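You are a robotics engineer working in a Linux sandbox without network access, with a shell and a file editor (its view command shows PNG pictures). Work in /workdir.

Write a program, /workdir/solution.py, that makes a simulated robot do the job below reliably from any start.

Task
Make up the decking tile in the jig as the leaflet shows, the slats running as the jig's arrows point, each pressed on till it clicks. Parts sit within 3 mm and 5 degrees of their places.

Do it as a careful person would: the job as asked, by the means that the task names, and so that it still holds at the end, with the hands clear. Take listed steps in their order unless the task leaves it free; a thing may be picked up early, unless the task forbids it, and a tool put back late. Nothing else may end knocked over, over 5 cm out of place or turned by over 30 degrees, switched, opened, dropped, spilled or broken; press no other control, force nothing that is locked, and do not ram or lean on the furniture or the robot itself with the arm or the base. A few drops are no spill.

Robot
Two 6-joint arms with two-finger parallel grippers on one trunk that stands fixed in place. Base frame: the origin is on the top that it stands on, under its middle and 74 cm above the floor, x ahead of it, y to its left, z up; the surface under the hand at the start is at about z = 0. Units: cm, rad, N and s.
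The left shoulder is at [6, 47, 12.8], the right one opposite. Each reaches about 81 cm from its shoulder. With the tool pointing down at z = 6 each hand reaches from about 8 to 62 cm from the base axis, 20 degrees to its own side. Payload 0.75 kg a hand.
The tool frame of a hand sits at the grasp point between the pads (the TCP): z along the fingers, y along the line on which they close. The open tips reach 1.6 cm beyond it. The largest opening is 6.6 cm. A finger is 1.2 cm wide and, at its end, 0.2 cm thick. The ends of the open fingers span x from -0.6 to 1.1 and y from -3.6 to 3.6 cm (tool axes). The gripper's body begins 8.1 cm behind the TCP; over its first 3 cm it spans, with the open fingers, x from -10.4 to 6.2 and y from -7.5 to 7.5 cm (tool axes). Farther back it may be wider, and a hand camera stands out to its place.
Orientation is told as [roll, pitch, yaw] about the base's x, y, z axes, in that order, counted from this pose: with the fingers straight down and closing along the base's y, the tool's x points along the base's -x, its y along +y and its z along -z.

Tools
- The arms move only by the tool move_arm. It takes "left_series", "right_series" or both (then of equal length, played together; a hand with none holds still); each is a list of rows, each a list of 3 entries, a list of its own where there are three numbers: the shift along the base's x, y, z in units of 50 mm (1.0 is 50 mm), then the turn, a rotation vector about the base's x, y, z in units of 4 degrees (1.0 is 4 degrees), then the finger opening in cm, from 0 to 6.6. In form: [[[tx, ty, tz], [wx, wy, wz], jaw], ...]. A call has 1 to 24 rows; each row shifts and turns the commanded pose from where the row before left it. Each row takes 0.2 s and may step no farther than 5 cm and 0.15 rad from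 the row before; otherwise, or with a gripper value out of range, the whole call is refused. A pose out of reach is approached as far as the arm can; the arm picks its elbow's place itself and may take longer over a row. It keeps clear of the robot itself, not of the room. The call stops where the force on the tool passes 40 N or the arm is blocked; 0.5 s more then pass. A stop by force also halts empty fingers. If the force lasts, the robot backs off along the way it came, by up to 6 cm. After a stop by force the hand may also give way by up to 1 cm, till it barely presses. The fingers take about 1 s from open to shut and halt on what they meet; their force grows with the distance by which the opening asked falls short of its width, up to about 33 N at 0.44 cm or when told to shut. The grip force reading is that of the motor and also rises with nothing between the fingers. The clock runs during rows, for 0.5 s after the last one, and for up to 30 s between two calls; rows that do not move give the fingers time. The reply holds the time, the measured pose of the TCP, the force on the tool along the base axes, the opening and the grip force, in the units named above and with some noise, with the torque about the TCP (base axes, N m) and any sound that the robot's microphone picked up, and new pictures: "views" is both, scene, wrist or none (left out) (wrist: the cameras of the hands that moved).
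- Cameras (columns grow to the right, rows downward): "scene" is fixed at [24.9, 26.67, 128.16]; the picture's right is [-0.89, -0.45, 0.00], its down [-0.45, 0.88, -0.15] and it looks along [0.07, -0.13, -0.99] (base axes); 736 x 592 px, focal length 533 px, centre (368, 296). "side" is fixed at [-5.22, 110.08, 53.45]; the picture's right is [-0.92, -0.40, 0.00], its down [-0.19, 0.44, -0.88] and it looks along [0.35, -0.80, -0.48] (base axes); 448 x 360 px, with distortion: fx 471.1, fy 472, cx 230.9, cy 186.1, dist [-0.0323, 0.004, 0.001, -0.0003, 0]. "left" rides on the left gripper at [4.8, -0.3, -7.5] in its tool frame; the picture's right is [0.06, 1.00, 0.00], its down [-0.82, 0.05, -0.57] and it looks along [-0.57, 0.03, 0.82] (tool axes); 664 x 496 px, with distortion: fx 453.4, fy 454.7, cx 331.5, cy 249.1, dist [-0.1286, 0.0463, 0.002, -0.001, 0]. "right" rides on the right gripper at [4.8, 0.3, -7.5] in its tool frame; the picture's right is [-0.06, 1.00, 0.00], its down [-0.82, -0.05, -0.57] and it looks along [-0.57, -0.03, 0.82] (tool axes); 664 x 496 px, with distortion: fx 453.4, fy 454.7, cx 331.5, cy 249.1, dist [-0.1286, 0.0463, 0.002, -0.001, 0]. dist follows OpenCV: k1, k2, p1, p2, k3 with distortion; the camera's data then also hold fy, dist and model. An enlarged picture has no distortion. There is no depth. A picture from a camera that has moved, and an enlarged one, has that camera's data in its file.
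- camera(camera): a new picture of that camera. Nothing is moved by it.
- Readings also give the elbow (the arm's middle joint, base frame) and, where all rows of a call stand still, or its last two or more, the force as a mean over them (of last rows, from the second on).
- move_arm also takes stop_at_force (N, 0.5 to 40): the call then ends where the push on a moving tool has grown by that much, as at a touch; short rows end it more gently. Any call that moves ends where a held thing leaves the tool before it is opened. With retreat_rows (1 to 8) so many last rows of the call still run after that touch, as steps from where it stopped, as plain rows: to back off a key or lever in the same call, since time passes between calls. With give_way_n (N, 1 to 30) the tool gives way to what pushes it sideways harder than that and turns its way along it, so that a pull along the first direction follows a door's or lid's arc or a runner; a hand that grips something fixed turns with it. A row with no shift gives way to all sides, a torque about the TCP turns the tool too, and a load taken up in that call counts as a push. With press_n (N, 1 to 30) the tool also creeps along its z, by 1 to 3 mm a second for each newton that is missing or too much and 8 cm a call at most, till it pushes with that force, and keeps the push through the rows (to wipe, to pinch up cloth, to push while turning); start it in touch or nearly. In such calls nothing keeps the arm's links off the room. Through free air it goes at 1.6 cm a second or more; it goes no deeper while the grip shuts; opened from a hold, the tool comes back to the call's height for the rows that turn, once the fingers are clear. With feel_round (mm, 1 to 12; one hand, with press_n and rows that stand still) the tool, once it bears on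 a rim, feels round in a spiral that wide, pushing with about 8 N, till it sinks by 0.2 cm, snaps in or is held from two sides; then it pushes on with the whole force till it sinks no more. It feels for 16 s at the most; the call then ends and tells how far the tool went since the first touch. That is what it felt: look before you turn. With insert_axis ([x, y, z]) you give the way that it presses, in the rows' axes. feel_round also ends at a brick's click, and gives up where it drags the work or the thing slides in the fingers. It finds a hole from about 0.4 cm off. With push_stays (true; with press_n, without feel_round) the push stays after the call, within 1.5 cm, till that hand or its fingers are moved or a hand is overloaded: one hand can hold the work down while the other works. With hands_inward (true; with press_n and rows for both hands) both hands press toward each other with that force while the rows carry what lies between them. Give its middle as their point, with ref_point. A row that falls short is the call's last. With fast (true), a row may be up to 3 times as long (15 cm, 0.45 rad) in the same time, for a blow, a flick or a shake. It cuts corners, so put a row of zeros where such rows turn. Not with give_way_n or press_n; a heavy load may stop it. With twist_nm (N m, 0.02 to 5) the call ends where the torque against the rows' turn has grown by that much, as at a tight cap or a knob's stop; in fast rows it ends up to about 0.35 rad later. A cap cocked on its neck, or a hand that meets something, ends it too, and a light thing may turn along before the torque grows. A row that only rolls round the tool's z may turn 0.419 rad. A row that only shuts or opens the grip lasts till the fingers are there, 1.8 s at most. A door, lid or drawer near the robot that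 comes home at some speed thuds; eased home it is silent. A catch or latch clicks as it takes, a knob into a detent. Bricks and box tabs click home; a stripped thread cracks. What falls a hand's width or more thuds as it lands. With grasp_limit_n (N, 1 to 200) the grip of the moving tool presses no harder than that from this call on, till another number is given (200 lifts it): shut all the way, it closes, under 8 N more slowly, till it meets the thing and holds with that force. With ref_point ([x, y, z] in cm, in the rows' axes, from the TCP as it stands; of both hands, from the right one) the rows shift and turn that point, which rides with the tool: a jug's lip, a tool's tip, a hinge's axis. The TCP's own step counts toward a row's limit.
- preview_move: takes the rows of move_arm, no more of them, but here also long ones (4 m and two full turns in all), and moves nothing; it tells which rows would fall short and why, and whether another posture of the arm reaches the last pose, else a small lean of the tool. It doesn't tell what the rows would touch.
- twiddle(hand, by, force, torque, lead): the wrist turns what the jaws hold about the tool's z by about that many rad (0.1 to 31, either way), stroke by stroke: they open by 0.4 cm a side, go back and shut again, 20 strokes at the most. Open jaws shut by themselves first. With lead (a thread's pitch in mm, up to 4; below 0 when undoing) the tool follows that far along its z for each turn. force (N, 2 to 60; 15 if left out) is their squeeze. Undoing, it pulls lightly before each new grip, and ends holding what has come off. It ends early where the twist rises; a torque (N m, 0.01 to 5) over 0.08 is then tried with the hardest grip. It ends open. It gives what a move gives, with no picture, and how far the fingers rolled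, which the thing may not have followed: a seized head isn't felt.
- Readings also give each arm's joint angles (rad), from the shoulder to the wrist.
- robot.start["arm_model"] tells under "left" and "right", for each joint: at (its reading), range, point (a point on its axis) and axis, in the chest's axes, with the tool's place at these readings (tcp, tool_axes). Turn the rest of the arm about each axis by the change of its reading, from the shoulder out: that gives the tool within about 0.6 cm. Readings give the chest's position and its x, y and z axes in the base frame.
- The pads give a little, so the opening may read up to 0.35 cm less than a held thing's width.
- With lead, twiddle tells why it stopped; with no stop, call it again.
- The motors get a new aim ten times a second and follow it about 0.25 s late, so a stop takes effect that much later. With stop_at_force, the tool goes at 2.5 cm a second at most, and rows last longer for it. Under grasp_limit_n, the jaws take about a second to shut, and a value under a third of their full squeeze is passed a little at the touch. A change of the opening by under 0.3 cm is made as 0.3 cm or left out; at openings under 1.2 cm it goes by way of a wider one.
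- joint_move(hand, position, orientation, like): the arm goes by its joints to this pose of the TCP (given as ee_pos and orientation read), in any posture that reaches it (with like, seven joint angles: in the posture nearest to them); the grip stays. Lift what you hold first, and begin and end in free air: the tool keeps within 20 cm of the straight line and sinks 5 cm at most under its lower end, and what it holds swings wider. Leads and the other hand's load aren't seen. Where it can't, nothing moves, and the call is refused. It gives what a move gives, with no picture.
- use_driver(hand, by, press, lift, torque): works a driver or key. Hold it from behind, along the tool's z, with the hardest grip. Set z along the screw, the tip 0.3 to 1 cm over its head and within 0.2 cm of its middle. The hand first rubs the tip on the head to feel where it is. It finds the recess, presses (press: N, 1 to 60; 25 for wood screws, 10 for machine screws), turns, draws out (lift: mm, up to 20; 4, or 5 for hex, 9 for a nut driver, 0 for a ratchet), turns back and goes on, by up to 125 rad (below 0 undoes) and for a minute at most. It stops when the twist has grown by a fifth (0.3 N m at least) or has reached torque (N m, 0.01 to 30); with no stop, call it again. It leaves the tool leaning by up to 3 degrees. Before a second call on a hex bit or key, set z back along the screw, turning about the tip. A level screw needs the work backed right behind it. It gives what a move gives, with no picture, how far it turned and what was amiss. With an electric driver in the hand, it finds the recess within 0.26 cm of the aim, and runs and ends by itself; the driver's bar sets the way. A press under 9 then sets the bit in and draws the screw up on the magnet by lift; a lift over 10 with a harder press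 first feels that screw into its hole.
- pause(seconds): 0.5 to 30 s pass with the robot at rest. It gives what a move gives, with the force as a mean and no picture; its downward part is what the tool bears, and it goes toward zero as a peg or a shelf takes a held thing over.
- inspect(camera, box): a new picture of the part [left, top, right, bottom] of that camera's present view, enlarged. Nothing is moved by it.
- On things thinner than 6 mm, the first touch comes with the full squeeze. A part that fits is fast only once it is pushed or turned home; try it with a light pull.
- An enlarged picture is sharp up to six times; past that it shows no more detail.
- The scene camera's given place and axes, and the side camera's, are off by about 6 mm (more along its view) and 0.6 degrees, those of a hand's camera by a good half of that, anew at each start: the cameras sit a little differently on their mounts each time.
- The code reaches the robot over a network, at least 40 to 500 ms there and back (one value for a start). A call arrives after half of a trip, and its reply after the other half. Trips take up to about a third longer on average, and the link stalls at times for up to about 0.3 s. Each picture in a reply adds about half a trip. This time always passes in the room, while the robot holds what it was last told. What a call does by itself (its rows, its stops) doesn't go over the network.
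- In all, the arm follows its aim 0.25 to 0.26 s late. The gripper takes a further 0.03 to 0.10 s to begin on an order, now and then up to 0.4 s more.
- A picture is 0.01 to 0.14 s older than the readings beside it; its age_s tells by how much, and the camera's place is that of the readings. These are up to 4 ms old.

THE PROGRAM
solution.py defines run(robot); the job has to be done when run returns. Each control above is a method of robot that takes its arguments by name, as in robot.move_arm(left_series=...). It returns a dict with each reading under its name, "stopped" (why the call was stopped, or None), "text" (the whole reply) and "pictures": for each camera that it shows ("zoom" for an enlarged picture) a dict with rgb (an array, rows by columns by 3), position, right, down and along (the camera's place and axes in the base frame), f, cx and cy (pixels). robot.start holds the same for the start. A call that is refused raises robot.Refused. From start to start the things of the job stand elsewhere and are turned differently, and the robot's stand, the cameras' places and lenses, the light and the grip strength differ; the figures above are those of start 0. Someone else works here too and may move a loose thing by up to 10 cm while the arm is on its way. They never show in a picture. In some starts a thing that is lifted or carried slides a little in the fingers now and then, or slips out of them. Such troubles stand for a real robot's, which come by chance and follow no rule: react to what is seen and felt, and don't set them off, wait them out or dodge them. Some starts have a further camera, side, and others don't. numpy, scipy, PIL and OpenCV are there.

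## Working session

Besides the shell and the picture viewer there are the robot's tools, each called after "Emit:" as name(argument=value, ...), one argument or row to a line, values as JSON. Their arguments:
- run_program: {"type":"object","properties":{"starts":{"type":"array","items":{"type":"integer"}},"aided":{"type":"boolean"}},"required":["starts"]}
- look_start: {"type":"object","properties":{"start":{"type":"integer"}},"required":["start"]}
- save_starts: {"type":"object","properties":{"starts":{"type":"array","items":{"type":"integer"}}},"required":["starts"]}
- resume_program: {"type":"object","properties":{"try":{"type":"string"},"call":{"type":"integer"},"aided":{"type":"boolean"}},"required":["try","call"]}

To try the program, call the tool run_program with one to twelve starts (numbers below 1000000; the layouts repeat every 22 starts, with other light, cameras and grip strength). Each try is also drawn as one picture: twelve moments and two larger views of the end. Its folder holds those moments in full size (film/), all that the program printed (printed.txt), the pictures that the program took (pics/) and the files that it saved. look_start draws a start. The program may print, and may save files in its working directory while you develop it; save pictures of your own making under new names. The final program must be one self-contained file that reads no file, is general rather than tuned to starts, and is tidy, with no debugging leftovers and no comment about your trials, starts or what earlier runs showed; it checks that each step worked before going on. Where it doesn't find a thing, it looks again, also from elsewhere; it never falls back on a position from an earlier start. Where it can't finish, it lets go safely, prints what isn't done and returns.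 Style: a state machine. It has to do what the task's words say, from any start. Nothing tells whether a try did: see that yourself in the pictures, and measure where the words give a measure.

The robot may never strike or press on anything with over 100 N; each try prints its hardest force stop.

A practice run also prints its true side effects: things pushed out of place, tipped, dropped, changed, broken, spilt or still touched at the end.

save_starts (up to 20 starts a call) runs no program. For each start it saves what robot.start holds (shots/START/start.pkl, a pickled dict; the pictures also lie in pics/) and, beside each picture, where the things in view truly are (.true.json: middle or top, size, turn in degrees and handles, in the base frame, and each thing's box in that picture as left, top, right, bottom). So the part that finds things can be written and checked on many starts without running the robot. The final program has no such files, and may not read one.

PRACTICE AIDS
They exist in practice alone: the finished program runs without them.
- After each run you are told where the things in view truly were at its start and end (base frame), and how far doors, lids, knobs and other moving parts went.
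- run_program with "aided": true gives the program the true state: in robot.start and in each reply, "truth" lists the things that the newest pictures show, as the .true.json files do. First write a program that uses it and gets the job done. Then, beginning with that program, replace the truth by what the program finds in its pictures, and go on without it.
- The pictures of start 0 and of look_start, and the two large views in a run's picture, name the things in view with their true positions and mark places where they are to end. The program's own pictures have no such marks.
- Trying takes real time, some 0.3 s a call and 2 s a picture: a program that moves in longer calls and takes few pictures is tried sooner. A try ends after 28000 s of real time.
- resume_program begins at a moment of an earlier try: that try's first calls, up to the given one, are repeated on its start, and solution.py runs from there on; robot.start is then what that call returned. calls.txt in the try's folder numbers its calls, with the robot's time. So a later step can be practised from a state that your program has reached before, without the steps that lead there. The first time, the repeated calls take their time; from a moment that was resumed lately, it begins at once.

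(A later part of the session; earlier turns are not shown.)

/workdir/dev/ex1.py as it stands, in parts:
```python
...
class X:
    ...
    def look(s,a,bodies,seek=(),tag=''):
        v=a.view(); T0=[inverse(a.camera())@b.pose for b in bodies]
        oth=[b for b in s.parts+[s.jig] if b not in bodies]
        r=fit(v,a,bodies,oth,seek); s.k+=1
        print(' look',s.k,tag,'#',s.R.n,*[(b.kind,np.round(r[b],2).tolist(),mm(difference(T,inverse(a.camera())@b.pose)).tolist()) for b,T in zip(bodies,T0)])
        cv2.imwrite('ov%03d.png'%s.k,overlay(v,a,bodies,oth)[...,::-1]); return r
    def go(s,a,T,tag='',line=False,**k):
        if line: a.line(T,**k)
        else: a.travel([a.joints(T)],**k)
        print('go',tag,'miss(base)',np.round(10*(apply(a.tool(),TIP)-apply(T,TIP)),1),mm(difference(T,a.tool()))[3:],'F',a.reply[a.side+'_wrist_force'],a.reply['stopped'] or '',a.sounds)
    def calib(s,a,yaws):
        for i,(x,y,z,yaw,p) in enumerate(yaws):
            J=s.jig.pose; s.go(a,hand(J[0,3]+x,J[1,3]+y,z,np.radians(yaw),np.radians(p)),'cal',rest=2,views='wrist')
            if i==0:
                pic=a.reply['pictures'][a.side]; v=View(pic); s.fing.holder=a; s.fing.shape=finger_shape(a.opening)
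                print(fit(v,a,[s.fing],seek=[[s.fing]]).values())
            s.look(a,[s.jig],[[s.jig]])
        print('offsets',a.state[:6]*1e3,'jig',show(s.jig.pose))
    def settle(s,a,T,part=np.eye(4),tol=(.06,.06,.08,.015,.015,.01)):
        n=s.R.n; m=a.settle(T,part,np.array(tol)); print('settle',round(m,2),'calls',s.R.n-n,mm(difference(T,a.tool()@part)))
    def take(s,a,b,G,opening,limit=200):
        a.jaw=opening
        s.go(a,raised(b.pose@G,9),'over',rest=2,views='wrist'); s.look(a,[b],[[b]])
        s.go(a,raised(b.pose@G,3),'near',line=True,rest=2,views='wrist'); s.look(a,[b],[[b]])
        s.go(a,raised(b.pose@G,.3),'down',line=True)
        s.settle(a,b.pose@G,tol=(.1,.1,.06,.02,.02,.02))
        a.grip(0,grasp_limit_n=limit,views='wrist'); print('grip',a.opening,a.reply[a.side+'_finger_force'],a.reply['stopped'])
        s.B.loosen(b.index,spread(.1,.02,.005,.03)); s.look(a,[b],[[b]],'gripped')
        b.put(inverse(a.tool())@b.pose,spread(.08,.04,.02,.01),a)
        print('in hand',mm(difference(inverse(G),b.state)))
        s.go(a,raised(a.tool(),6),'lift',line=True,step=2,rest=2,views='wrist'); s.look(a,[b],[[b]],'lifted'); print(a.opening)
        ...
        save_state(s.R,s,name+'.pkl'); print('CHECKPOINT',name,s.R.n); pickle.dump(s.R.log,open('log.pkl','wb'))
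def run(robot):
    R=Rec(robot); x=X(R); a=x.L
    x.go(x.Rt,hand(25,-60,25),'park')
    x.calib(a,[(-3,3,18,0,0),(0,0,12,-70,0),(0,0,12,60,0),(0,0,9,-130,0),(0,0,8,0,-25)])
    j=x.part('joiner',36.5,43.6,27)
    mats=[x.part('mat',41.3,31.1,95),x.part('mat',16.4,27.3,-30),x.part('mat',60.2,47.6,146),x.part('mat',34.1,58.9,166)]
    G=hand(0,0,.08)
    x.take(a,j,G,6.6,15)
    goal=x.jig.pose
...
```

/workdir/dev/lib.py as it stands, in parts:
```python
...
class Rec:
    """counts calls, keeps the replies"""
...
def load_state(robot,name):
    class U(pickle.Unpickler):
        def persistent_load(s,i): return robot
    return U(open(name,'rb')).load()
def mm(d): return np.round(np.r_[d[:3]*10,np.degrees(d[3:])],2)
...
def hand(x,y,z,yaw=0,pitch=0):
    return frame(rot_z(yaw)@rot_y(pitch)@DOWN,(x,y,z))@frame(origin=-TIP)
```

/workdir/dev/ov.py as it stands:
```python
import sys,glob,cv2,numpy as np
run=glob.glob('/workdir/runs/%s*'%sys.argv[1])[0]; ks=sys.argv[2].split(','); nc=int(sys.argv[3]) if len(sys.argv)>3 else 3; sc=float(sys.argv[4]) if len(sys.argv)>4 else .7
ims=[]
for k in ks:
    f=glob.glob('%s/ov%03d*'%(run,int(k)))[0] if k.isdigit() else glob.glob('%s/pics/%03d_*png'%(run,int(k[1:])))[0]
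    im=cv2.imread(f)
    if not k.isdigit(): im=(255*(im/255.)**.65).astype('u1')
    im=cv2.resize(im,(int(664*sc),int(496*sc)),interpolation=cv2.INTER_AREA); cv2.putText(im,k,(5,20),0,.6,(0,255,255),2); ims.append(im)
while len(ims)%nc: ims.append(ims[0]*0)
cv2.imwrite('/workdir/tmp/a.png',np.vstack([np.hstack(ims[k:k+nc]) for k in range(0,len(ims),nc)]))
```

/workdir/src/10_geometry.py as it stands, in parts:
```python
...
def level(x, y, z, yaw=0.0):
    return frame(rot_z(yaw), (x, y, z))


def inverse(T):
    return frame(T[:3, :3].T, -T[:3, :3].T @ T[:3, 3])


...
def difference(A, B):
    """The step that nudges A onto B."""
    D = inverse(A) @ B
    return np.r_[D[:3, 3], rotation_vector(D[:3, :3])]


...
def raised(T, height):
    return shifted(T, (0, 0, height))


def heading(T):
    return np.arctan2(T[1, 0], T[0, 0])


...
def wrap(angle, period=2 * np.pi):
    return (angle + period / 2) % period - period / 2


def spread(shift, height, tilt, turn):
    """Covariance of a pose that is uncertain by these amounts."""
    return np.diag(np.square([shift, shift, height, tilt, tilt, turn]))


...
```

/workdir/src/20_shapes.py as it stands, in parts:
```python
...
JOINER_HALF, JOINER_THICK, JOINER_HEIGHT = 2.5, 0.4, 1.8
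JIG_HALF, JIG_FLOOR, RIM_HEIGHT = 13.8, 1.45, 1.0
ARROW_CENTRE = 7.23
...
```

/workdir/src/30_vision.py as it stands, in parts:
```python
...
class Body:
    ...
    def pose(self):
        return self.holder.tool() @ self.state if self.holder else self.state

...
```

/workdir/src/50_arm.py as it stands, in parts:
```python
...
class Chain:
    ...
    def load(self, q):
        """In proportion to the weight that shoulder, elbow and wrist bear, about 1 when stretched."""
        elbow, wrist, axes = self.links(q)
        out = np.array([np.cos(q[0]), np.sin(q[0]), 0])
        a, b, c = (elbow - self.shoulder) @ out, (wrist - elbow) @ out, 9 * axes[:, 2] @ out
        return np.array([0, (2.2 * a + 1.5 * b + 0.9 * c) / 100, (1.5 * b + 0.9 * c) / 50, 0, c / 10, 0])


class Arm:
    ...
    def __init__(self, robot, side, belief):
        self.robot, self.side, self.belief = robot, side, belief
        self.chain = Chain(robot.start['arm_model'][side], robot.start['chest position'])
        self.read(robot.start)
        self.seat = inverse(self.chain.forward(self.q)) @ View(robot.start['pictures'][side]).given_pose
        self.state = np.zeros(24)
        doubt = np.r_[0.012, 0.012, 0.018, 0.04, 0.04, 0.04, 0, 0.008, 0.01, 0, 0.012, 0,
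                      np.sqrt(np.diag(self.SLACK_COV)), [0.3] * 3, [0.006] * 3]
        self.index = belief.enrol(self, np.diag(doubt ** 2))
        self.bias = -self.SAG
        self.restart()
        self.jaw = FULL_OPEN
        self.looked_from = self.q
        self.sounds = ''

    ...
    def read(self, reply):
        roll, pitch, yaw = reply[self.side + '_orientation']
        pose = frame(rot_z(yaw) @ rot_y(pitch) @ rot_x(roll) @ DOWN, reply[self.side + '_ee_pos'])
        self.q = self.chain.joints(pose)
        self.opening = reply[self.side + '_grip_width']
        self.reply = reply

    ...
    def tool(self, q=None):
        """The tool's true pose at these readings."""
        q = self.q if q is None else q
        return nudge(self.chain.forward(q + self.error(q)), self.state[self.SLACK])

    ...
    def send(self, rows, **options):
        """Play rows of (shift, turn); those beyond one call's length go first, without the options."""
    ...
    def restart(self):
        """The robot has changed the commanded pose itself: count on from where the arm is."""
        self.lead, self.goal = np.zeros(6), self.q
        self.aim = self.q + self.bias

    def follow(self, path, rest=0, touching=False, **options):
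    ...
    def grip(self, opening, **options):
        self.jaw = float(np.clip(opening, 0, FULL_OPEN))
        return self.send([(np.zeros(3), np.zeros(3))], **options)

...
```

View /workdir/tmp/a.png

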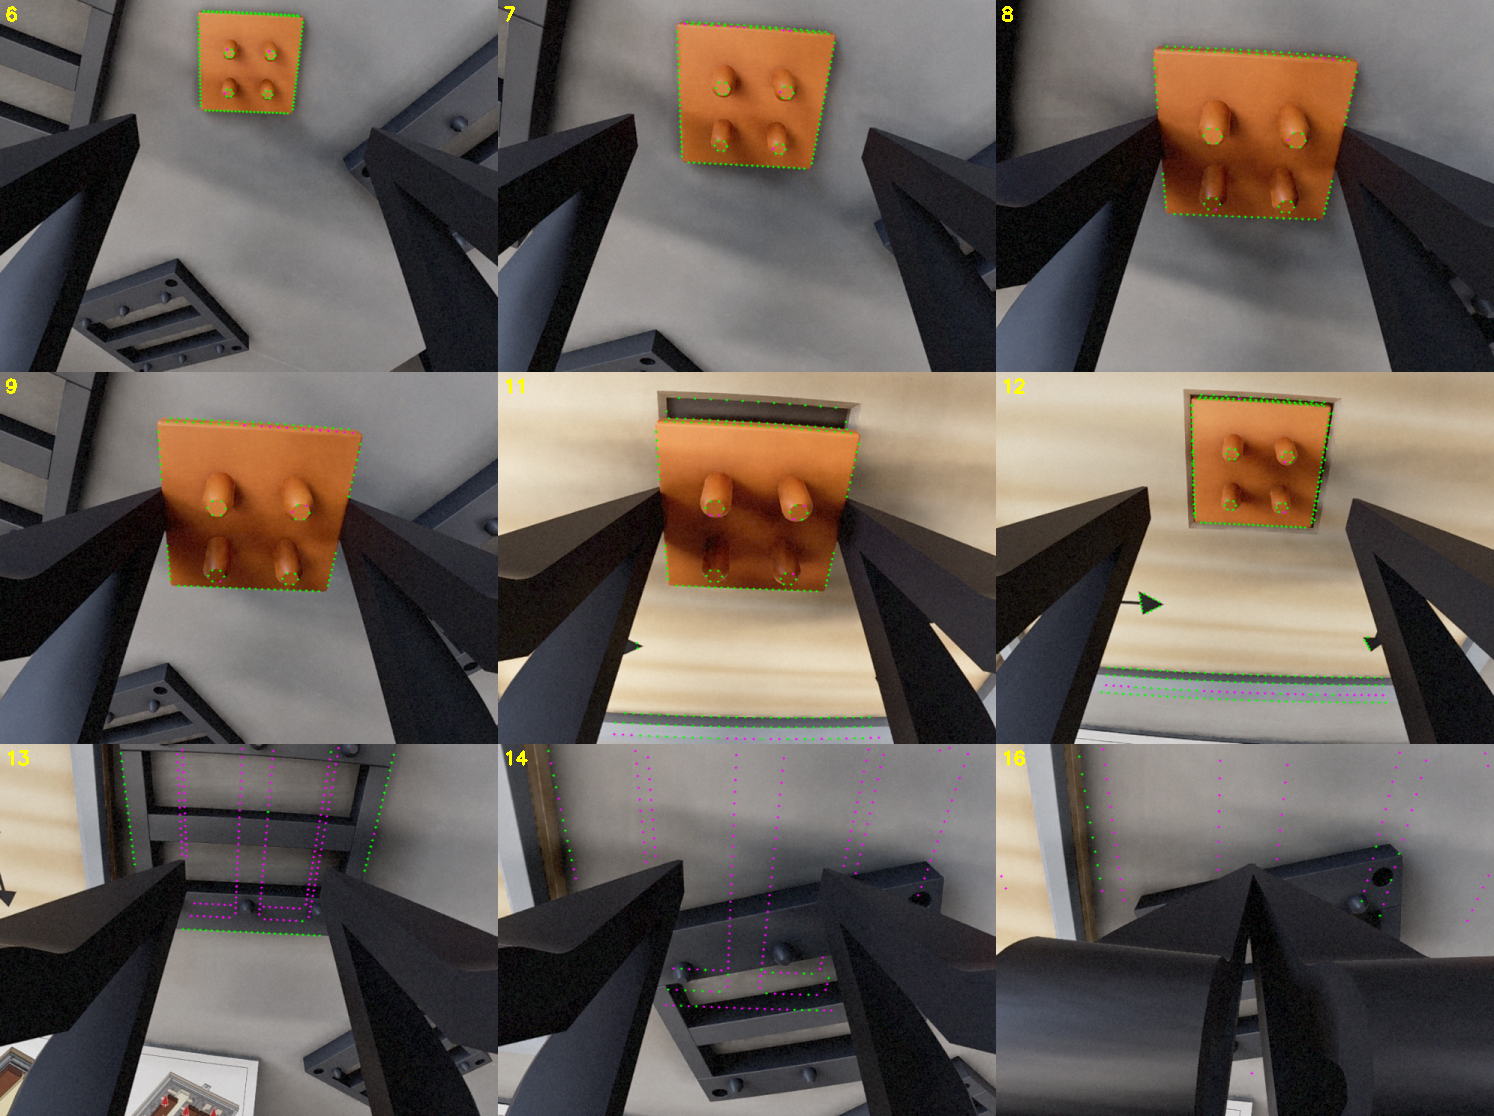

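```bash
cd /workdir; python - <<'E'
s=open('dev/ex1.py').read()
s=s[:s.index('def run(robot)')]
s=s.replace("""        s.go(a,raised(b.pose@G,9),'over',rest=2,views='wrist'); s.look(a,[b],[[b]])
        s.go(a,raised(b.pose@G,3),'near',line=True,rest=2,views='wrist'); s.look(a,[b],[[b]])
""","""        for _ in range(3):
            s.go(a,raised(b.pose@G,8),'over',rest=2,views='wrist'); r=s.look(a,[b],[[b]])
            if r[b][0]<.6: s.truth(a,b); continue
            s.go(a,raised(b.pose@G,3),'near',line=True,rest=2,views='wrist'); r=s.look(a,[b],[[b]])
            if r[b][0]>.6: break
            s.truth(a,b)
""")
s=s.replace("    def ck(","""    def truth(s,a,b):
        t=a.reply['truth']; t=t if isinstance(t,list) else t['things']
        t=min((k for k in t if b.kind in k['name']),key=lambda k:np.linalg.norm(np.array(k['centre'][:2])-b.pose[:2,3]))
        y=heading(b.pose); y+=wrap(np.radians(t['yaw'])-y,np.pi); b.put(level(*t['centre'][:2],0,y),spread(.5,.01,.001,.04)); print('TRUTH',t)
    def ck(""")
s+='''
def put_mat(x,a,m,G0,press):
    j=x.parts[0]; goal=lambda:x.jig.pose@G0
    x.go(a,raised(goal(),5)@inverse(m.state),'carry',rest=2,views='wrist'); x.look(a,[m,x.jig,j],[[m],[x.jig,j]])
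    x.go(a,raised(goal(),2)@inverse(m.state),'low',line=True,rest=2,views='wrist'); x.look(a,[m,x.jig,j],[[m]])
    x.settle(a,raised(goal(),1.7),m.state,(.06,.06,.1,.015,.015,.006))
    for h in (1.2,.8,.4,0,-.3):
        x.go(a,raised(goal(),h)@inverse(m.state),'in %g'%h,line=True,touching=True,rest=2,views='wrist'); x.look(a,[m,x.jig]); print(mm(difference(goal(),m.pose)))
    if press:
        for f in (8,15,25):
            a.send([(np.zeros(3),np.zeros(3))]*8,press_n=f,views='wrist'); print(f,'\\n'.join(l for l in a.reply['text'].splitlines() if not l.startswith(('right','chest')))); x.look(a,[m,x.jig],[[m]]); print(mm(difference(goal(),m.pose)))
        a.restart()
    a.grip(3.0)
    m.put(m.pose,spread(.1,.2,.03,.02))
    x.go(a,raised(a.tool(),5),'up',line=True,rest=2,views='wrist'); x.look(a,[m,x.jig],[[m]]); print('mat',mm(difference(goal(),m.pose)))
def run(robot):
    R=Rec(robot,18); x=load_state(R,'/workdir/runs/007_start0/joiner.pkl'); a=x.L
    mats=x.parts[1:5]
    for m in mats: m.state=m.state@level(0,0,0,-np.pi/2)
    m=mats[0]; x.take(a,m,hand(0,1.2,.35,-np.pi/2),4.0)
    put_mat(x,a,m,level(6.25,6.25,0,0),True)
    x.ck('mat')
'''
open('dev/ex1.py','w').write(s)
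E
```

```text
(no output)
```

Emit:
resume_program(
  try="007_start0",
  call=18,
  aided=true,
)

```text
start 0: the program ran to its end; ended at 104 s after 22 calls; force stops 1, the hardest at 40 N; side effects: none; picture: runs/008_start0/film.png
truly, at the start (base frame, cm): corner joiner middle [36.5, 43.6, 0.9], turned -63.0 degrees; tile mat middle [34.1, 58.9, 1.1], turned 76.0 degrees; tile mat middle [16.4, 27.3, 1.1], turned -120.0 degrees; tile mat middle [41.3, 31.1, 1.1], turned 5.0 degrees; tile mat middle [60.2, 47.6, 1.1], turned 56.0 degrees; dark slat middle [25.5, -12.3, 0.9], turned -87.0 degrees; pale slat middle [5.0, -24.4, 0.9], turned -135.0 degrees; dark slat middle [41.1, -32.9, 0.9], turned 91.0 degrees; dark slat middle [68.3, -15.6, 0.9], turned 32.0 degrees; pale slat middle [51.8, -11.8, 0.9], turned -96.0 degrees; dark slat middle [24.0, -26.9, 0.9], turned -71.0 degrees; dark slat middle [33.1, -13.1, 0.9], turned 78.0 degrees; pale slat middle [44.4, -12.2, 0.9], turned -103.0 degrees; dark slat middle [10.1, -5.7, 0.9], turned 66.0 degrees; dark slat middle [71.7, -31.8, 0.9], turned -54.0 degrees; pale slat middle [17.8, 9.5, 0.9], turned 88.0 degrees
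truly, at the end (base frame, cm): corner joiner middle [37.5, 9.9, 1.8], turned -90.0 degrees; tile mat middle [34.1, 58.9, 1.1], turned 76.0 degrees; tile mat middle [16.4, 27.3, 1.1], turned -120.0 degrees; tile mat middle [43.9, 16.1, 2.5], turned 0.0 degrees; tile mat middle [60.2, 47.6, 1.1], turned 56.0 degrees; dark slat middle [25.5, -12.3, 0.9], turned -87.0 degrees; pale slat middle [5.0, -24.4, 0.9], turned -135.0 degrees; dark slat middle [41.1, -32.9, 0.9], turned 91.0 degrees; dark slat middle [68.3, -15.6, 0.9], turned 32.0 degrees; pale slat middle [51.8, -11.8, 0.9], turned -96.0 degrees; dark slat middle [24.0, -26.9, 0.9], turned -71.0 degrees; dark slat middle [33.1, -13.1, 0.9], turned 78.0 degrees; pale slat middle [44.4, -12.2, 0.9], turned -103.0 degrees; dark slat middle [10.1, -5.7, 0.9], turned 66.0 degrees; dark slat middle [71.7, -31.8, 0.9], turned -54.0 degrees; pale slat middle [17.8, 9.5, 0.9], turned 88.0 degrees
2] F [0.8, 0.1, 2.5]  
 look 24  # 34 ('mat', [0.86, 109.94], [-0.0, -0.03, 0.0, 0.02, -0.02, 0.01]) ('jig', [0.95, 25.06], [0.01, -0.01, 0.03, -0.02, 0.03, 0.0])
[ 0.5  -0.82  1.23  0.06 -0.01 -0.32]
go in -0.3 miss(base) [ 0.7 -1.3  3.8] [-0.13 -0.23  0.21] F [3.1, -1.9, 11.2]  
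 look 25  # 35 ('mat', [0.82, 109.94], [0.0, 0.0, 0.0, 0.03, -0.01, 0.01]) ('jig', [0.98, 25.06], [-0.06, -0.06, 0.2, -0.05, 0.02, -0.01])
[ 0.68 -1.25  0.77 -0.15 -0.17 -0.18]
8 time_s: 93.8
left_ee_pos: [43.81, 17.34, 3.49]
left_orientation: [-0.022, -0.016, -1.525]
left_wrist_force: [3.0, -2.4, 10.1]
left_mean force: [2.23, -1.89, 10.36]
left_ft_torque: [0.41, 0.28, -0.05]
left_grip_width: 1.29
left_finger_force: 32.9
left_joint angles: [0.654, 0.546, 0.0, 1.433, 0.028, 1.169, -0.883]
left_elbow: [22.4, 34.38, 35.39]
left joints allow a turn about the tool's z of: [2.094, -3.84]
 look 26  # 36 ('mat', [0.8, 109.94], [-0.0, 0.0, -0.0, 0.03, -0.01, 0.01]) ('jig', [0.97, 27.06], [0.01, 0.03, 0.02, -0.0, 0.01, -0.01])
[ 0.75 -1.27  0.78 -0.12 -0.19 -0.16]
15 time_s: 96.6
left_ee_pos: [43.85, 17.3, 3.48]
left_orientation: [-0.019, -0.021, -1.522]
left_wrist_force: [0.2, 0.7, 16.9]
left_mean force: [0.22, -0.2, 16.07]
left_ft_torque: [0.5, 0.35, -0.05]
left_grip_width: 1.29
left_finger_force: 32.9
left_joint angles: [0.653, 0.545, 0.0, 1.436, 0.03, 1.164, -0.881]
left_elbow: [22.39, 34.5, 35.39]
left joints allow a turn about the tool's z of: [2.094, -3.84]
 look 27  # 37 ('mat', [0.77, 109.94], [-0.0, 0.01, 0.0, 0.02, 0.02, -0.0]) ('jig', [0.98, 24.06], [-0.04, 0.01, 0.01, -0.02, 0.01, -0.01])
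[ 1.25 -1.78  0.77 -0.37 -0.36  0.01]
25 time_s: 99.4
left_ee_pos: [43.88, 17.28, 3.45]
left_orientation: [-0.016, -0.023, -1.522]
left_wrist_force: [-7.7, 5.6, 27.3]
left_mean force: [-6.48, 4.83, 25.04]
left_ft_torque: [0.41, 0.45, -0.02]
left_grip_width: 1.29
left_finger_force: 32.7
left_joint angles: [0.653, 0.543, 0.0, 1.44, 0.03, 1.157, -0.881]
left_elbow: [22.29, 34.5, 35.4]
left joints allow a turn about the tool's z of: [2.094, -3.84]
 look 28  # 38 ('mat', [0.72, 109.94], [-0.0, 0.03, 0.01, 0.0, 0.02, -0.0]) ('jig', [0.97, 24.05], [0.19, -0.08, -0.16, 0.01, 0.0, -0.01])
[ 1.4  -1.92  0.68 -0.49 -0.51  0.01]
go up miss(base) [-3.   1.  -2.4] [ 0.54  0.32 -0.12] F [2.3, -1.5, -5.2]  
 look 29  # 40 ('mat', [0.91, 178.73], [-2.97, 0.41, 3.58, 1.03, -0.02, 0.33]) ('jig', [1.0, 178.98], [-0.16, -0.19, -0.07, -0.02, 0.03, 0.08])
mat [ 1.23 -1.34  1.1   0.5  -0.96  0.15]
CHECKPOINT mat 40
```

```bash
cd /workdir; cut -c1-260 runs/008_start0/printed.txt | grep -v "^left_\|^right_\|^chest" | head -40; python dev/ov.py 008 13,14,15,16,17,18,19,20,23,25,28,29 4 .62; python -c "
import pickle
for n,name,k,r in pickle.load(open('runs/008_start0/log.pkl','rb')):
    if r['stopped'] or 'sound' in r['text'] or 'click' in r['text']: print(n,k,r['text'])
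"
```

```text
go over miss(base) [-0.4  1.1  0.8] [-1.63  0.06 -0.48] F [8.8, -3.4, -0.1]  
 look 13  # 19 ('mat', [0.94, 242.26], [1.61, 2.94, 0.84, 0.06, -0.14, 0.54])
go near miss(base) [ 0.1 -1.   0.1] [-0.06  0.09  0.19] F [1.7, -1.4, 3.9]  
 look 14  # 20 ('mat', [0.23, 184.91], [-0.06, 0.34, -0.2, 0.01, 0.01, 0.02])
TRUTH {'name': 'tile mat', 'centre': [47.8, 34.3, 1.1], 'size': [12.4, 12.4, 2.2], 'yaw': 22.0, 'tilt': 0, 'foot_top_z': [0.0, 2.2]}
go over miss(base) [-0.6  1.7 -1.2] [ 0.45  0.18 -0.3 ] F [-8.5, 1.5, -1.9]  
 look 15  # 21 ('mat', [0.92, 212.96], [2.01, 1.45, 1.16, 0.08, -0.06, -0.01])
go near miss(base) [1.6 0.2 0.3] [-0.22  0.16  0.47] F [2.8, -0.7, 3.6]  
 look 16  # 22 ('mat', [0.93, 186.88], [0.3, -0.05, 0.44, 0.08, -0.04, -0.03])
go down miss(base) [ 1.2 -0.7  0.6] [ 0.17 -0.07 -0.28] F [1.0, -0.2, 2.9]  
settle 0.84 calls 2 [ 0.07  0.69  0.51 -0.33 -0.18  0.04]
grip 1.29 33.0 None
 look 17 gripped # 26 ('mat', [0.79, 109.92], [0.97, -0.37, 0.17, 0.1, 0.1, -0.12])
in hand [-0.19 -0.12  0.26  0.37  0.45 -0.07]
go lift miss(base) [-1.6  0.5  0.8] [0.22 0.2  0.17] F [1.4, -1.0, -6.2]  
 look 18 lifted # 27 ('mat', [0.88, 110.94], [0.14, 0.19, -0.08, -0.2, 0.23, -0.05])
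1.29
go carry miss(base) [-1.6  1.3 -0.2] [ 0.12 -0.14  0.51] F [-6.3, 4.3, -1.6]  
 look 19  # 28 ('mat', [0.94, 110.95], [0.0, 0.04, 0.01, -0.0, -0.05, 0.0]) ('jig', [1.0, 78.07], [-0.26, -0.78, 0.36, -0.1, 0.06, -0.0]) ('joiner', [0.0, 0.0], [-0.27, -0.78, 0.36, -0.1, 0.06, 0.0])
go low miss(base) [ 0.9 -0.1 -0.6] [-0.17  0.18 -0.41] F [1.5, 0.1, 3.1]  
 look 20  # 29 ('mat', [0.94, 110.95], [0.0, -0.02, -0.01, 0.01, -0.03, 0.0]) ('jig', [0.95, 34.35], [-0.1, -0.16, 0.1, 0.02, 0.03, 0.03]) ('joiner', [0.0, 0.0], [-0.1, -0.16, 0.1, 0.02, 0.03, 0.03])
settle 0.65 calls 1 [ 0.13 -0.2  -0.65  0.16  0.07  0.09]
go in 1.2 miss(base) [-0.4 -1.   1.9] [ 0.07 -0.12  0.32] F [1.9, -1.0, 3.4]  
 look 21  # 31 ('mat', [0.88, 110.95], [0.0, -0.04, -0.0, 0.03, -0.02, 0.01]) ('jig', [0.98, 34.26], [-0.04, -0.0, 0.25, 0.01, 0.01, 0.02])
[-0.42 -1.07 13.65 -0.1   0.04 -0.32]
go in 0.8 miss(base) [-0.2 -0.3  1.2] [ 0.11 -0.05  0.34] F [0.2, 0.0, 2.0]  
 look 22  # 32 ('mat', [0.85, 110.95], [0.0, -0.03, 0.0, 0.03, -0.02, 0.02]) ('jig', [0.98, 28.85], [0.13, 0.07, 0.04, -0.01, 0.04, 0.0])
[-0.4  -0.38  9.28 -0.01  0.05 -0.32]
go in 0.4 miss(base) [ 0.3 -0.9  1.4] [-0.01 -0.08  0.34] F [1.2, -1.8, 3.4]  
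 look 23  # 33 ('mat', [0.87, 109.95], [-0.0, -0.01, 0.0, 0.02, -0.02, 0.01]) ('jig', [0.97, 25.96], [0.04, -0.06, 0.07, -0.03, 0.0, -0.01])
[ 0.14 -0.89  5.39 -0.03 -0.03 -0.31]
go in 0 miss(base) [ 0.6 -0.8  1.2] [0.03 0.02 0.32] F [0.8, 0.1, 2.5]  
 look 24  # 34 ('mat', [0.86, 109.94], [-0.0, -0.03, 0.0, 0.02, -0.02, 0.01]) ('jig', [0.95, 25.06], [0.01, -0.01, 0.03, -0.02, 0.03, 0.0])
[ 0.5  -0.82  1.23  0.06 -0.01 -0.32]
go in -0.3 miss(base) [ 0.7 -1.3  3.8] [-0.13 -0.23  0.21] F [3.1, -1.9, 11.2]  
 look 25  # 35 ('mat', [0.82, 109.94], [0.0, 0.0, 0.0, 0.03, -0.01, 0.01]) ('jig', [0.98, 25.06], [-0.06, -0.06, 0.2, -0.05, 0.02, -0.01])
[ 0.68 -1.25  0.77 -0.15 -0.17 -0.18]
8 time_s: 93.8
left joints allow a turn about the tool's z of: [2.094, -3.84]
 look 26  # 36 ('mat', [0.8, 109.94], [-0.0, 0.0, -0.0, 0.03, -0.01, 0.01]) ('jig', [0.97, 27.06], [0.01, 0.03, 0.02, -0.0, 0.01, -0.01])
39 {'left_series': [[[np.float64(0.0), np.float64(0.0), np.float64(0.0)], [np.float64(0.0), np.float64(0.0), np.float64(0.0)], 3.0]]} time_s: 100.9
left_ee_pos: [44.13, 17.29, 3.12]
left_orientation: [-0.009, -0.024, -1.524]
left_wrist_force: [1.7, -1.0, -0.3]
left_mean force: [-6.5, 4.29, 25.0]
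left_ft_torque: [-0.09, -0.21, -0.07]
left_grip_width: 3.01
left_finger_force: 0.1
left_joint angles: [0.653, 0.55, 0.0, 1.44, 0.026, 1.145, -0.883]
left_elbow: [22.51, 34.39, 35.31]
right_ee_pos: [25.13, -59.75, 26.69]
right_orientation: [-0.017, -0.016, 0.002]
right_wrist_force: [0.2, 0.0, -0.4]
right_mean force: [-0.03, -0.32, -0.05]
right_ft_torque: [-0.03, 0.0, 0.03]
right_grip_width: 6.61
right_finger_force: 0.0
right_joint angles: [-0.583, -0.433, 0.0, 1.866, -0.007, 1.686, -0.585]
right_elbow: [0.01, -43.09, 42.5]
left joints allow a turn about the tool's z of: [2.094, -3.84]
chest position: [0.02, 0.01, 12.79]
chest axes: [[1.0, 0.0, 0.0], [0.0, 1.0, 0.0], [0.0, 0.0, 1.0]]
stops so far: 1, the hardest at 40 N
stopped in row 1 (left hand): the force on the tool passed its limit at 40 N (the readings are from after the stop); the commanded pose is now the measured one
```

View /workdir/tmp/a.png

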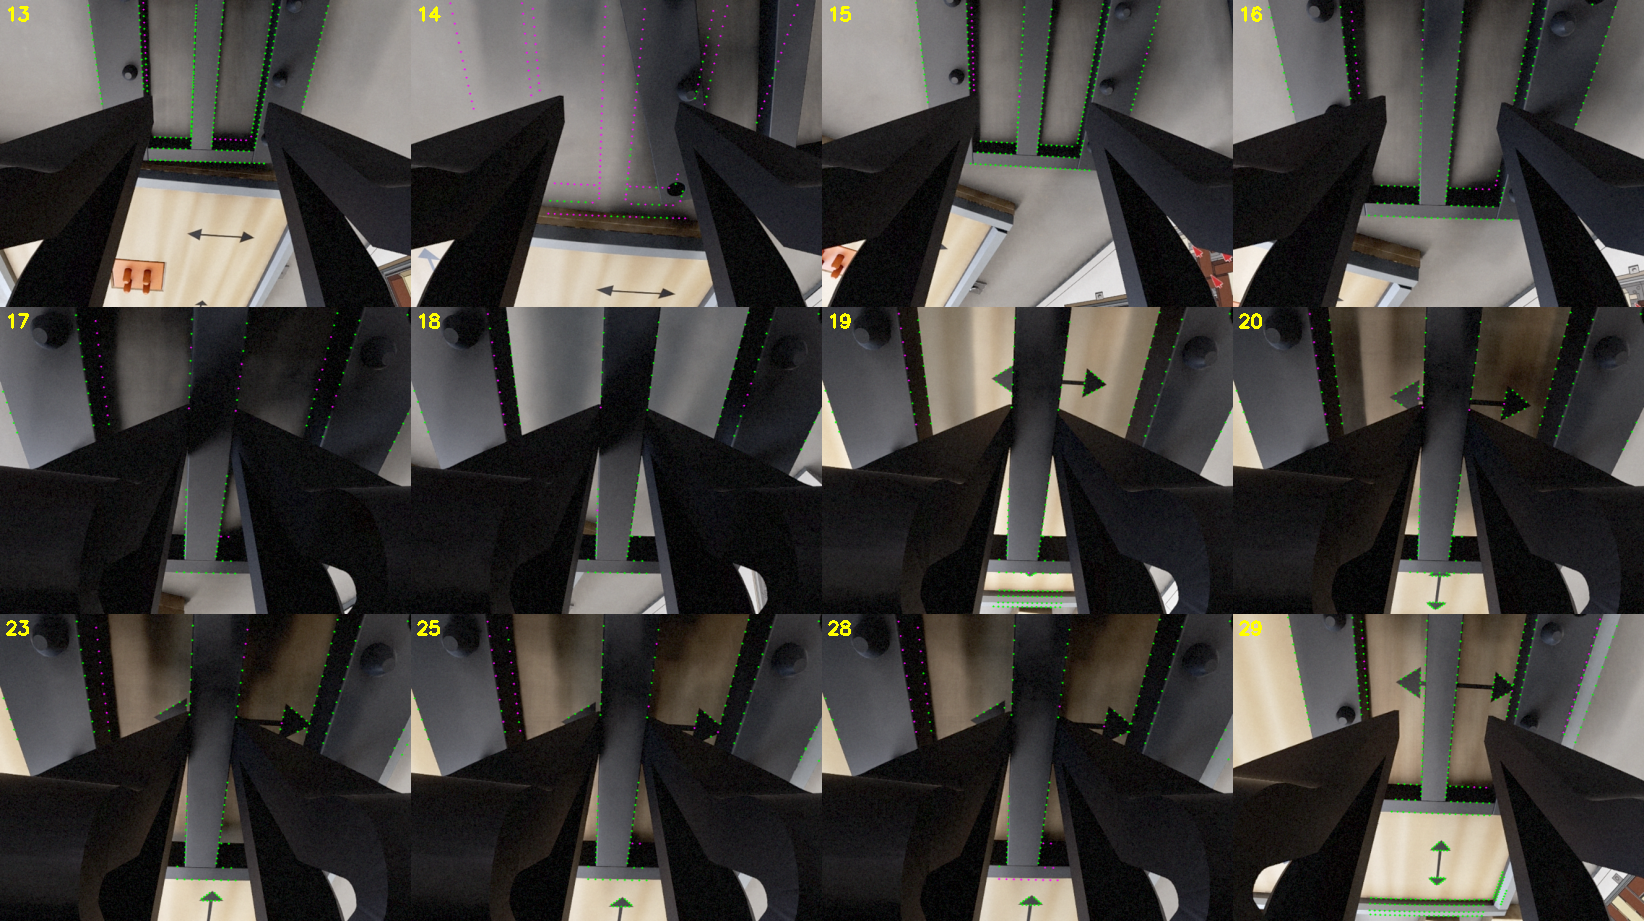

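```bash
cd /workdir
python - <<'E'
s=open('src/20_shapes.py').read().replace("13.8, 1.45, 1.0","13.8, 1.4, 1.0"); open('src/20_shapes.py','w').write(s)
s=open('src/50_arm.py').read()
s=s.replace("""        self.lead, self.goal = np.zeros(6), self.q
        self.aim = self.q + self.bias
""","""        self.lead, self.goal, self.aim = np.zeros(6), self.q, self.q
""").replace("""        self.bias = -self.SAG
        self.restart()
""","""        self.bias = -self.SAG
        self.restart()
        self.aim = self.q + self.bias
""")
open('src/50_arm.py','w').write(s)
s=open('dev/ex1.py').read()
s=s[:s.index('def put_mat')]
s+='''
def put_mat(x,a,m,G0):
    j=x.parts[0]; goal=lambda:x.jig.pose@G0
    x.go(a,raised(goal(),5)@inverse(m.state),'carry',rest=2,views='wrist'); x.look(a,[m,x.jig],[[m],[x.jig]])
    x.go(a,raised(goal(),2.5)@inverse(m.state),'low',line=True,rest=2,views='wrist'); x.look(a,[m,x.jig],[[m]])
    x.settle(a,raised(goal(),1.7),m.state,(.06,.06,.1,.015,.015,.006))
    x.go(a,raised(goal(),-.1)@inverse(m.state),'in',line=True,step=.4,touching=True,rest=2); print(mm(difference(goal(),m.pose)))
    a.grip(3.0)
    m.put(goal(),spread(.1,.2,.03,.02))
    x.go(a,raised(a.tool(),7),'up',line=True,rest=2,views='wrist'); x.look(a,[m,x.jig],[[m]]); print('mat',mm(difference(goal(),m.pose)))
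def txt(a): return ' | '.join(l for l in a.reply['text'].splitlines() if not l.startswith(('right' if a.side=='left' else 'left','chest','time')) and 'joint' not in l and 'elbow' not in l)
def run(robot):
    R=Rec(robot,40); x=load_state(R,'/workdir/runs/008_start0/mat.pkl'); a=x.L
    mats=x.parts[1:5]
    for m,g,G0 in zip(mats[1:],(0,0,0),(level(-6.25,-6.25,0,0),level(6.25,-6.25,0,np.pi/2),level(-6.25,6.25,0,np.pi/2))):
        m.state=m.state@level(0,0,0,np.round(-wrap(heading(m.pose)-np.pi/2)/np.pi)*np.pi)
        x.go(a,raised(a.tool(),3),'up',line=True)
        x.take(a,m,hand(0,0,.4,-np.pi/2),4.0)
        put_mat(x,a,m,G0)
    x.go(a,hand(25,50,25),'park')
    x.calib(x.Rt,[(-3,-3,18,0,0),(0,0,12,70,0),(0,0,12,-60,0),(0,0,10,130,0),(0,0,9,0,-25)])
    x.ck('mats')
'''
open('dev/ex1.py','w').write(s)
E
```

```text
(no output)
```

Emit:
resume_program(
  try="008_start0",
  call=40,
  aided=true,
)

```text
start 0: the program ran to its end; ended at 248 s after 62 calls; force stops 1, the hardest at 40 N; side effects: none; picture: runs/009_start0/film.png
truly, at the start (base frame, cm): corner joiner middle [36.5, 43.6, 0.9], turned -63.0 degrees; tile mat middle [34.1, 58.9, 1.1], turned 76.0 degrees; tile mat middle [16.4, 27.3, 1.1], turned -120.0 degrees; tile mat middle [41.3, 31.1, 1.1], turned 5.0 degrees; tile mat middle [60.2, 47.6, 1.1], turned 56.0 degrees; dark slat middle [25.5, -12.3, 0.9], turned -87.0 degrees; pale slat middle [5.0, -24.4, 0.9], turned -135.0 degrees; dark slat middle [41.1, -32.9, 0.9], turned 91.0 degrees; dark slat middle [68.3, -15.6, 0.9], turned 32.0 degrees; pale slat middle [51.8, -11.8, 0.9], turned -96.0 degrees; dark slat middle [24.0, -26.9, 0.9], turned -71.0 degrees; dark slat middle [33.1, -13.1, 0.9],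 turned 78.0 degrees; pale slat middle [44.4, -12.2, 0.9], turned -103.0 degrees; dark slat middle [10.1, -5.7, 0.9], turned 66.0 degrees; dark slat middle [71.7, -31.8, 0.9], turned -54.0 degrees; pale slat middle [17.8, 9.5, 0.9], turned 88.0 degrees
truly, at the end (base frame, cm): corner joiner middle [37.5, 9.9, 1.8], turned -90.0 degrees; tile mat middle [31.4, 16.1, 2.5], turned 90.0 degrees; tile mat middle [31.4, 3.6, 2.5], turned -180.0 degrees; tile mat middle [43.8, 16.3, 2.5], turned 0.0 degrees; tile mat middle [43.8, 3.7, 2.5], turned 90.0 degrees; dark slat middle [25.5, -12.3, 0.9], turned -87.0 degrees; pale slat middle [5.0, -24.4, 0.9], turned -135.0 degrees; dark slat middle [41.1, -32.9, 0.9], turned 91.0 degrees; dark slat middle [68.3, -15.6, 0.9], turned 32.0 degrees; pale slat middle [51.8, -11.8, 0.9], turned -96.0 degrees; dark slat middle [24.0, -26.9, 0.9], turned -71.0 degrees; dark slat middle [33.1, -13.1, 0.9], turned 78.0 degrees; pale slat middle [44.4, -12.2, 0.9], turned -103.0 degrees; dark slat middle [10.1, -5.7, 0.9], turned 66.0 degrees; dark slat middle [71.7, -31.8, 0.9], turned -54.0 degrees; pale slat middle [17.8, 9.5, 0.9], turned 88.0 degrees
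1.5 0.2] [ 0.05 -0.23 -0.03] F [8.6, 2.7, -0.9]  
 look 45  # 84 ('mat', [0.9, 166.0], [0.14, 0.47, -0.15, 0.03, 0.01, 0.16])
go down miss(base) [-1.2  1.1 -0.5] [ 0.03  0.31 -0.51] F [0.0, -0.3, 3.2]  
settle 0.8 calls 1 [-0.48  0.38  0.48  0.19  0.02 -0.21]
grip 1.29 32.6 None
 look 46 gripped # 87 ('mat', [0.75, 98.0], [-0.06, 0.01, 0.14, -0.01, 0.11, 0.08])
in hand [-0.09  0.53  1.03 -0.04 -0.09  0.03]
go lift miss(base) [-0.7 -2.9  1.3] [ 0.07 -0.27  0.77] F [0.1, 0.3, -6.6]  
 look 47 lifted # 88 ('mat', [0.95, 100.0], [0.09, 0.17, -0.04, -0.24, 0.07, -0.06])
1.29
go carry miss(base) [-2.5 -0.9 -4.1] [1.02 1.32 0.32] F [-4.9, 6.4, -1.8]  
 look 48  # 89 ('mat', [0.94, 100.0], [0.01, 0.0, -0.0, 0.03, 0.03, -0.02]) ('jig', [1.0, 25.14], [0.03, 0.07, 0.15, -0.01, -0.01, 0.09])
go low miss(base) [0.9 0.7 1.2] [-0.   -0.33 -0.21] F [1.8, -1.1, 2.3]  
 look 49  # 90 ('mat', [0.94, 100.0], [-0.01, -0.03, -0.0, -0.02, -0.02, -0.01]) ('jig', [0.93, 28.08], [-0.24, -0.01, 0.04, 0.01, 0.03, -0.01])
settle 0.6 calls 1 [-0.23  0.36  0.08  0.33 -0.28 -0.1 ]
go in miss(base) [ 0.8 -0.9  1.6] [-0.09 -0.05  0.1 ] F [0.5, -1.3, 8.4]  
[-0.89 -0.85  0.64 -0.05 -0.09 -0.1 ]
go up miss(base) [-1.4  1.8  1.9] [-0.1   0.07 -0.  ] F [0.5, -0.1, -5.3]  
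 look 50  # 94 ('mat', [1.0, 177.89], [-1.31, -0.98, 0.46, 0.21, -0.27, 0.0]) ('jig', [0.95, 90.17], [0.21, -0.26, -0.01, -0.01, -0.04, 0.0])
mat [-1.06 -0.77  0.51  0.25 -0.28  0.  ]
go park miss(base) [-6.2  4.1  1.8] [-1.21 -0.09 -0.67] F [4.5, 0.6, 3.5]  
go cal miss(base) [-24.7 -55.8 -38.4] [ 0.92  0.8  -0.06] F [-2.4, -4.5, 0.0]  
dict_values([(np.float64(0.9836442367742413), np.float64(66.70317921813235))])
 look 51  # 97 ('jig', [0.96, 132.38], [2.59, 10.87, -1.03, 0.58, -1.91, -0.32])
go cal miss(base) [-36.2 -70.9 -23. ] [ 0.39 -0.62  0.41] F [-1.3, -0.9, 2.5]  
 look 52  # 98 ('jig', [0.84, 170.46], [0.2, 0.15, -0.97, -0.29, -0.33, 0.23])
go cal miss(base) [-43.3 -70.4 -41.5] [ 1.88 -0.55 -0.02] F [9.8, 17.7, 0.5]  
 look 53  # 99 ('jig', [0.96, 120.23], [-0.56, -1.94, 0.67, -0.22, -1.52, -0.16])
go cal miss(base) [-40.5 -76.5 -24.8] [0.04 0.48 1.  ] F [11.3, 20.0, 1.5]  
 look 54  # 101 ('jig', [0.95, 143.09], [-1.16, 0.5, 0.15, -0.57, -0.58, 0.75])
go cal miss(base) [-36.9 -71.3 -21.3] [ 0.96  3.08 10.03] F [6.0, 16.4, -0.6]  
 look 55  # 102 ('jig', [0.98, 101.75], [1.43, 0.05, 2.46, -0.39, -0.5, -0.41])
offsets [-33.42   2.84  -9.33  51.4   36.87 -21.08] jig [37.84 10.28  1.36 -0.19  0.12]
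CHECKPOINT mats 102
```

```bash
cd /workdir; cut -c1-200 runs/009_start0/printed.txt | grep -v "^go \(near\|down\|up\|lift\|over\)"
```

```text
 look 30  # 42 ('mat', [0.94, 229.44], [5.31, -1.21, -0.61, 0.13, -0.31, -0.07])
 look 31  # 43 ('mat', [0.93, 168.0], [1.08, 0.22, 0.1, 0.14, -0.25, 0.06])
settle 2.07 calls 6 [ 0.3  -0.13 -1.24 -0.1   0.12 -0.18]
grip 1.29 32.8 None
 look 32 gripped # 51 ('mat', [0.77, 105.0], [0.34, 0.0, 0.08, 0.03, -0.08, 0.09])
in hand [-0.15 -0.37 -1.68 -0.1   0.08 -0.09]
 look 33 lifted # 52 ('mat', [0.88, 105.0], [0.14, 0.22, -0.06, -0.27, 0.29, -0.08])
1.29
go carry miss(base) [-1.2  2.8 -3.5] [-0.57  2.05 -0.54] F [-5.9, 10.2, -1.6]  
 look 34  # 53 ('mat', [0.23, 104.0], [0.01, -0.06, -0.01, 0.04, 0.03, 0.03]) ('jig', [0.92, 25.39], [0.21, 0.81, -0.21, 0.14, -0.0, 0.11])
go low miss(base) [-0.9 -1.8 -0.6] [ 0.03 -0.3   0.27] F [0.0, -0.9, 2.9]  
 look 35  # 54 ('mat', [0.24, 104.0], [0.01, -0.08, -0.01, 0.05, 0.02, 0.04]) ('jig', [0.82, 21.0], [0.35, 0.16, 0.11, -0.01, 0.03, -0.01])
settle 0.9 calls 4 [ 0.33  0.46  0.9   0.18  0.1  -0.17]
go in miss(base) [ 1.1 -0.9  8.2] [-0.07 -0.06  0.1 ] F [-2.7, 5.5, 14.1]  
[ 1.14 -0.86  7.22 -0.06 -0.07 -0.1 ]
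 look 36  # 61 ('mat', [0.98, 179.84], [0.59, -1.14, 0.81, 0.56, -0.61, 0.13]) ('jig', [1.0, 84.29], [-0.36, 0.08, -0.19, -0.01, 0.17, -0.01])
mat [ 0.96 -1.23  0.81  0.57 -0.78  0.14]
 look 37  # 63 ('mat', [0.9, 203.3], [3.12, -2.18, 0.52, 0.04, -0.11, -0.28])
 look 38  # 64 ('mat', [0.9, 171.0], [-0.05, 0.24, 0.17, 0.03, -0.07, 0.06])
settle 0.99 calls 3 [-0.62  0.73  0.59  0.38 -0.14 -0.01]
grip 1.29 32.5 None
 look 39 gripped # 69 ('mat', [0.7, 99.0], [0.56, -0.05, 0.4, 0.13, 0.04, 0.14])
in hand [-0.12  0.69  0.96  0.26 -0.33  0.12]
 look 40 lifted # 70 ('mat', [0.87, 98.0], [0.16, 0.5, -0.07, -0.52, 0.29, -0.16])
1.29
go carry miss(base) [-3.9  0.2  4.9] [1.56 0.59 0.64] F [-13.5, 14.0, -3.5]  
 look 41  # 71 ('mat', [0.96, 98.0], [-0.01, 0.0, 0.03, 0.05, -0.02, 0.06]) ('jig', [1.0, 17.45], [0.21, -0.21, -0.17, -0.02, -0.01, -0.06])
go low miss(base) [ 1.6  0.7 -2.4] [-0.39  0.04 -0.49] F [-5.7, 6.3, 0.3]  
 look 42  # 72 ('mat', [0.94, 98.0], [-0.01, 0.07, 0.02, -0.04, -0.03, 0.03]) ('jig', [0.98, 17.0], [-0.12, 0.28, 0.37, -0.08, -0.02, 0.02])
settle 2.38 calls 6 [ 1.43  0.1   0.34 -0.25 -1.03  0.05]
go in miss(base) [ 1.4 -1.8  7.7] [ 0.74 -0.13 -0.01] F [9.3, -10.8, 4.8]  
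[-1.8  -1.41  6.72 -0.13  0.74  0.02]
 look 43  # 81 ('mat', [0.94, 176.91], [-0.6, -1.05, 0.73, 0.06, -0.38, -0.02]) ('jig', [0.98, 85.47], [0.14, -0.31, -0.25, -0.06, -0.01, -0.02])
mat [-0.27 -0.93  0.9   0.07 -0.45 -0.  ]
 look 44  # 83 ('mat', [0.99, 91.25], [0.61, -2.94, 0.17, 0.03, 0.01, 0.14])
 look 45  # 84 ('mat', [0.9, 166.0], [0.14, 0.47, -0.15, 0.03, 0.01, 0.16])
settle 0.8 calls 1 [-0.48  0.38  0.48  0.19  0.02 -0.21]
grip 1.29 32.6 None
 look 46 gripped # 87 ('mat', [0.75, 98.0], [-0.06, 0.01, 0.14, -0.01, 0.11, 0.08])
in hand [-0.09  0.53  1.03 -0.04 -0.09  0.03]
 look 47 lifted # 88 ('mat', [0.95, 100.0], [0.09, 0.17, -0.04, -0.24, 0.07, -0.06])
1.29
go carry miss(base) [-2.5 -0.9 -4.1] [1.02 1.32 0.32] F [-4.9, 6.4, -1.8]  
 look 48  # 89 ('mat', [0.94, 100.0], [0.01, 0.0, -0.0, 0.03, 0.03, -0.02]) ('jig', [1.0, 25.14], [0.03, 0.07, 0.15, -0.01, -0.01, 0.09])
go low miss(base) [0.9 0.7 1.2] [-0.   -0.33 -0.21] F [1.8, -1.1, 2.3]  
 look 49  # 90 ('mat', [0.94, 100.0], [-0.01, -0.03, -0.0, -0.02, -0.02, -0.01]) ('jig', [0.93, 28.08], [-0.24, -0.01, 0.04, 0.01, 0.03, -0.01])
settle 0.6 calls 1 [-0.23  0.36  0.08  0.33 -0.28 -0.1 ]
go in miss(base) [ 0.8 -0.9  1.6] [-0.09 -0.05  0.1 ] F [0.5, -1.3, 8.4]  
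[-0.89 -0.85  0.64 -0.05 -0.09 -0.1 ]
 look 50  # 94 ('mat', [1.0, 177.89], [-1.31, -0.98, 0.46, 0.21, -0.27, 0.0]) ('jig', [0.95, 90.17], [0.21, -0.26, -0.01, -0.01, -0.04, 0.0])
mat [-1.06 -0.77  0.51  0.25 -0.28  0.  ]
go park miss(base) [-6.2  4.1  1.8] [-1.21 -0.09 -0.67] F [4.5, 0.6, 3.5]  
go cal miss(base) [-24.7 -55.8 -38.4] [ 0.92  0.8  -0.06] F [-2.4, -4.5, 0.0]  
dict_values([(np.float64(0.9836442367742413), np.float64(66.70317921813235))])
 look 51  # 97 ('jig', [0.96, 132.38], [2.59, 10.87, -1.03, 0.58, -1.91, -0.32])
go cal miss(base) [-36.2 -70.9 -23. ] [ 0.39 -0.62  0.41] F [-1.3, -0.9, 2.5]  
 look 52  # 98 ('jig', [0.84, 170.46], [0.2, 0.15, -0.97, -0.29, -0.33, 0.23])
go cal miss(base) [-43.3 -70.4 -41.5] [ 1.88 -0.55 -0.02] F [9.8, 17.7, 0.5]  
 look 53  # 99 ('jig', [0.96, 120.23], [-0.56, -1.94, 0.67, -0.22, -1.52, -0.16])
go cal miss(base) [-40.5 -76.5 -24.8] [0.04 0.48 1.  ] F [11.3, 20.0, 1.5]  
 look 54  # 101 ('jig', [0.95, 143.09], [-1.16, 0.5, 0.15, -0.57, -0.58, 0.75])
go cal miss(base) [-36.9 -71.3 -21.3] [ 0.96  3.08 10.03] F [6.0, 16.4, -0.6]  
 look 55  # 102 ('jig', [0.98, 101.75], [1.43, 0.05, 2.46, -0.39, -0.5, -0.41])
offsets [-33.42   2.84  -9.33  51.4   36.87 -21.08] jig [37.84 10.28  1.36 -0.19  0.12]
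CHECKPOINT mats 102
```

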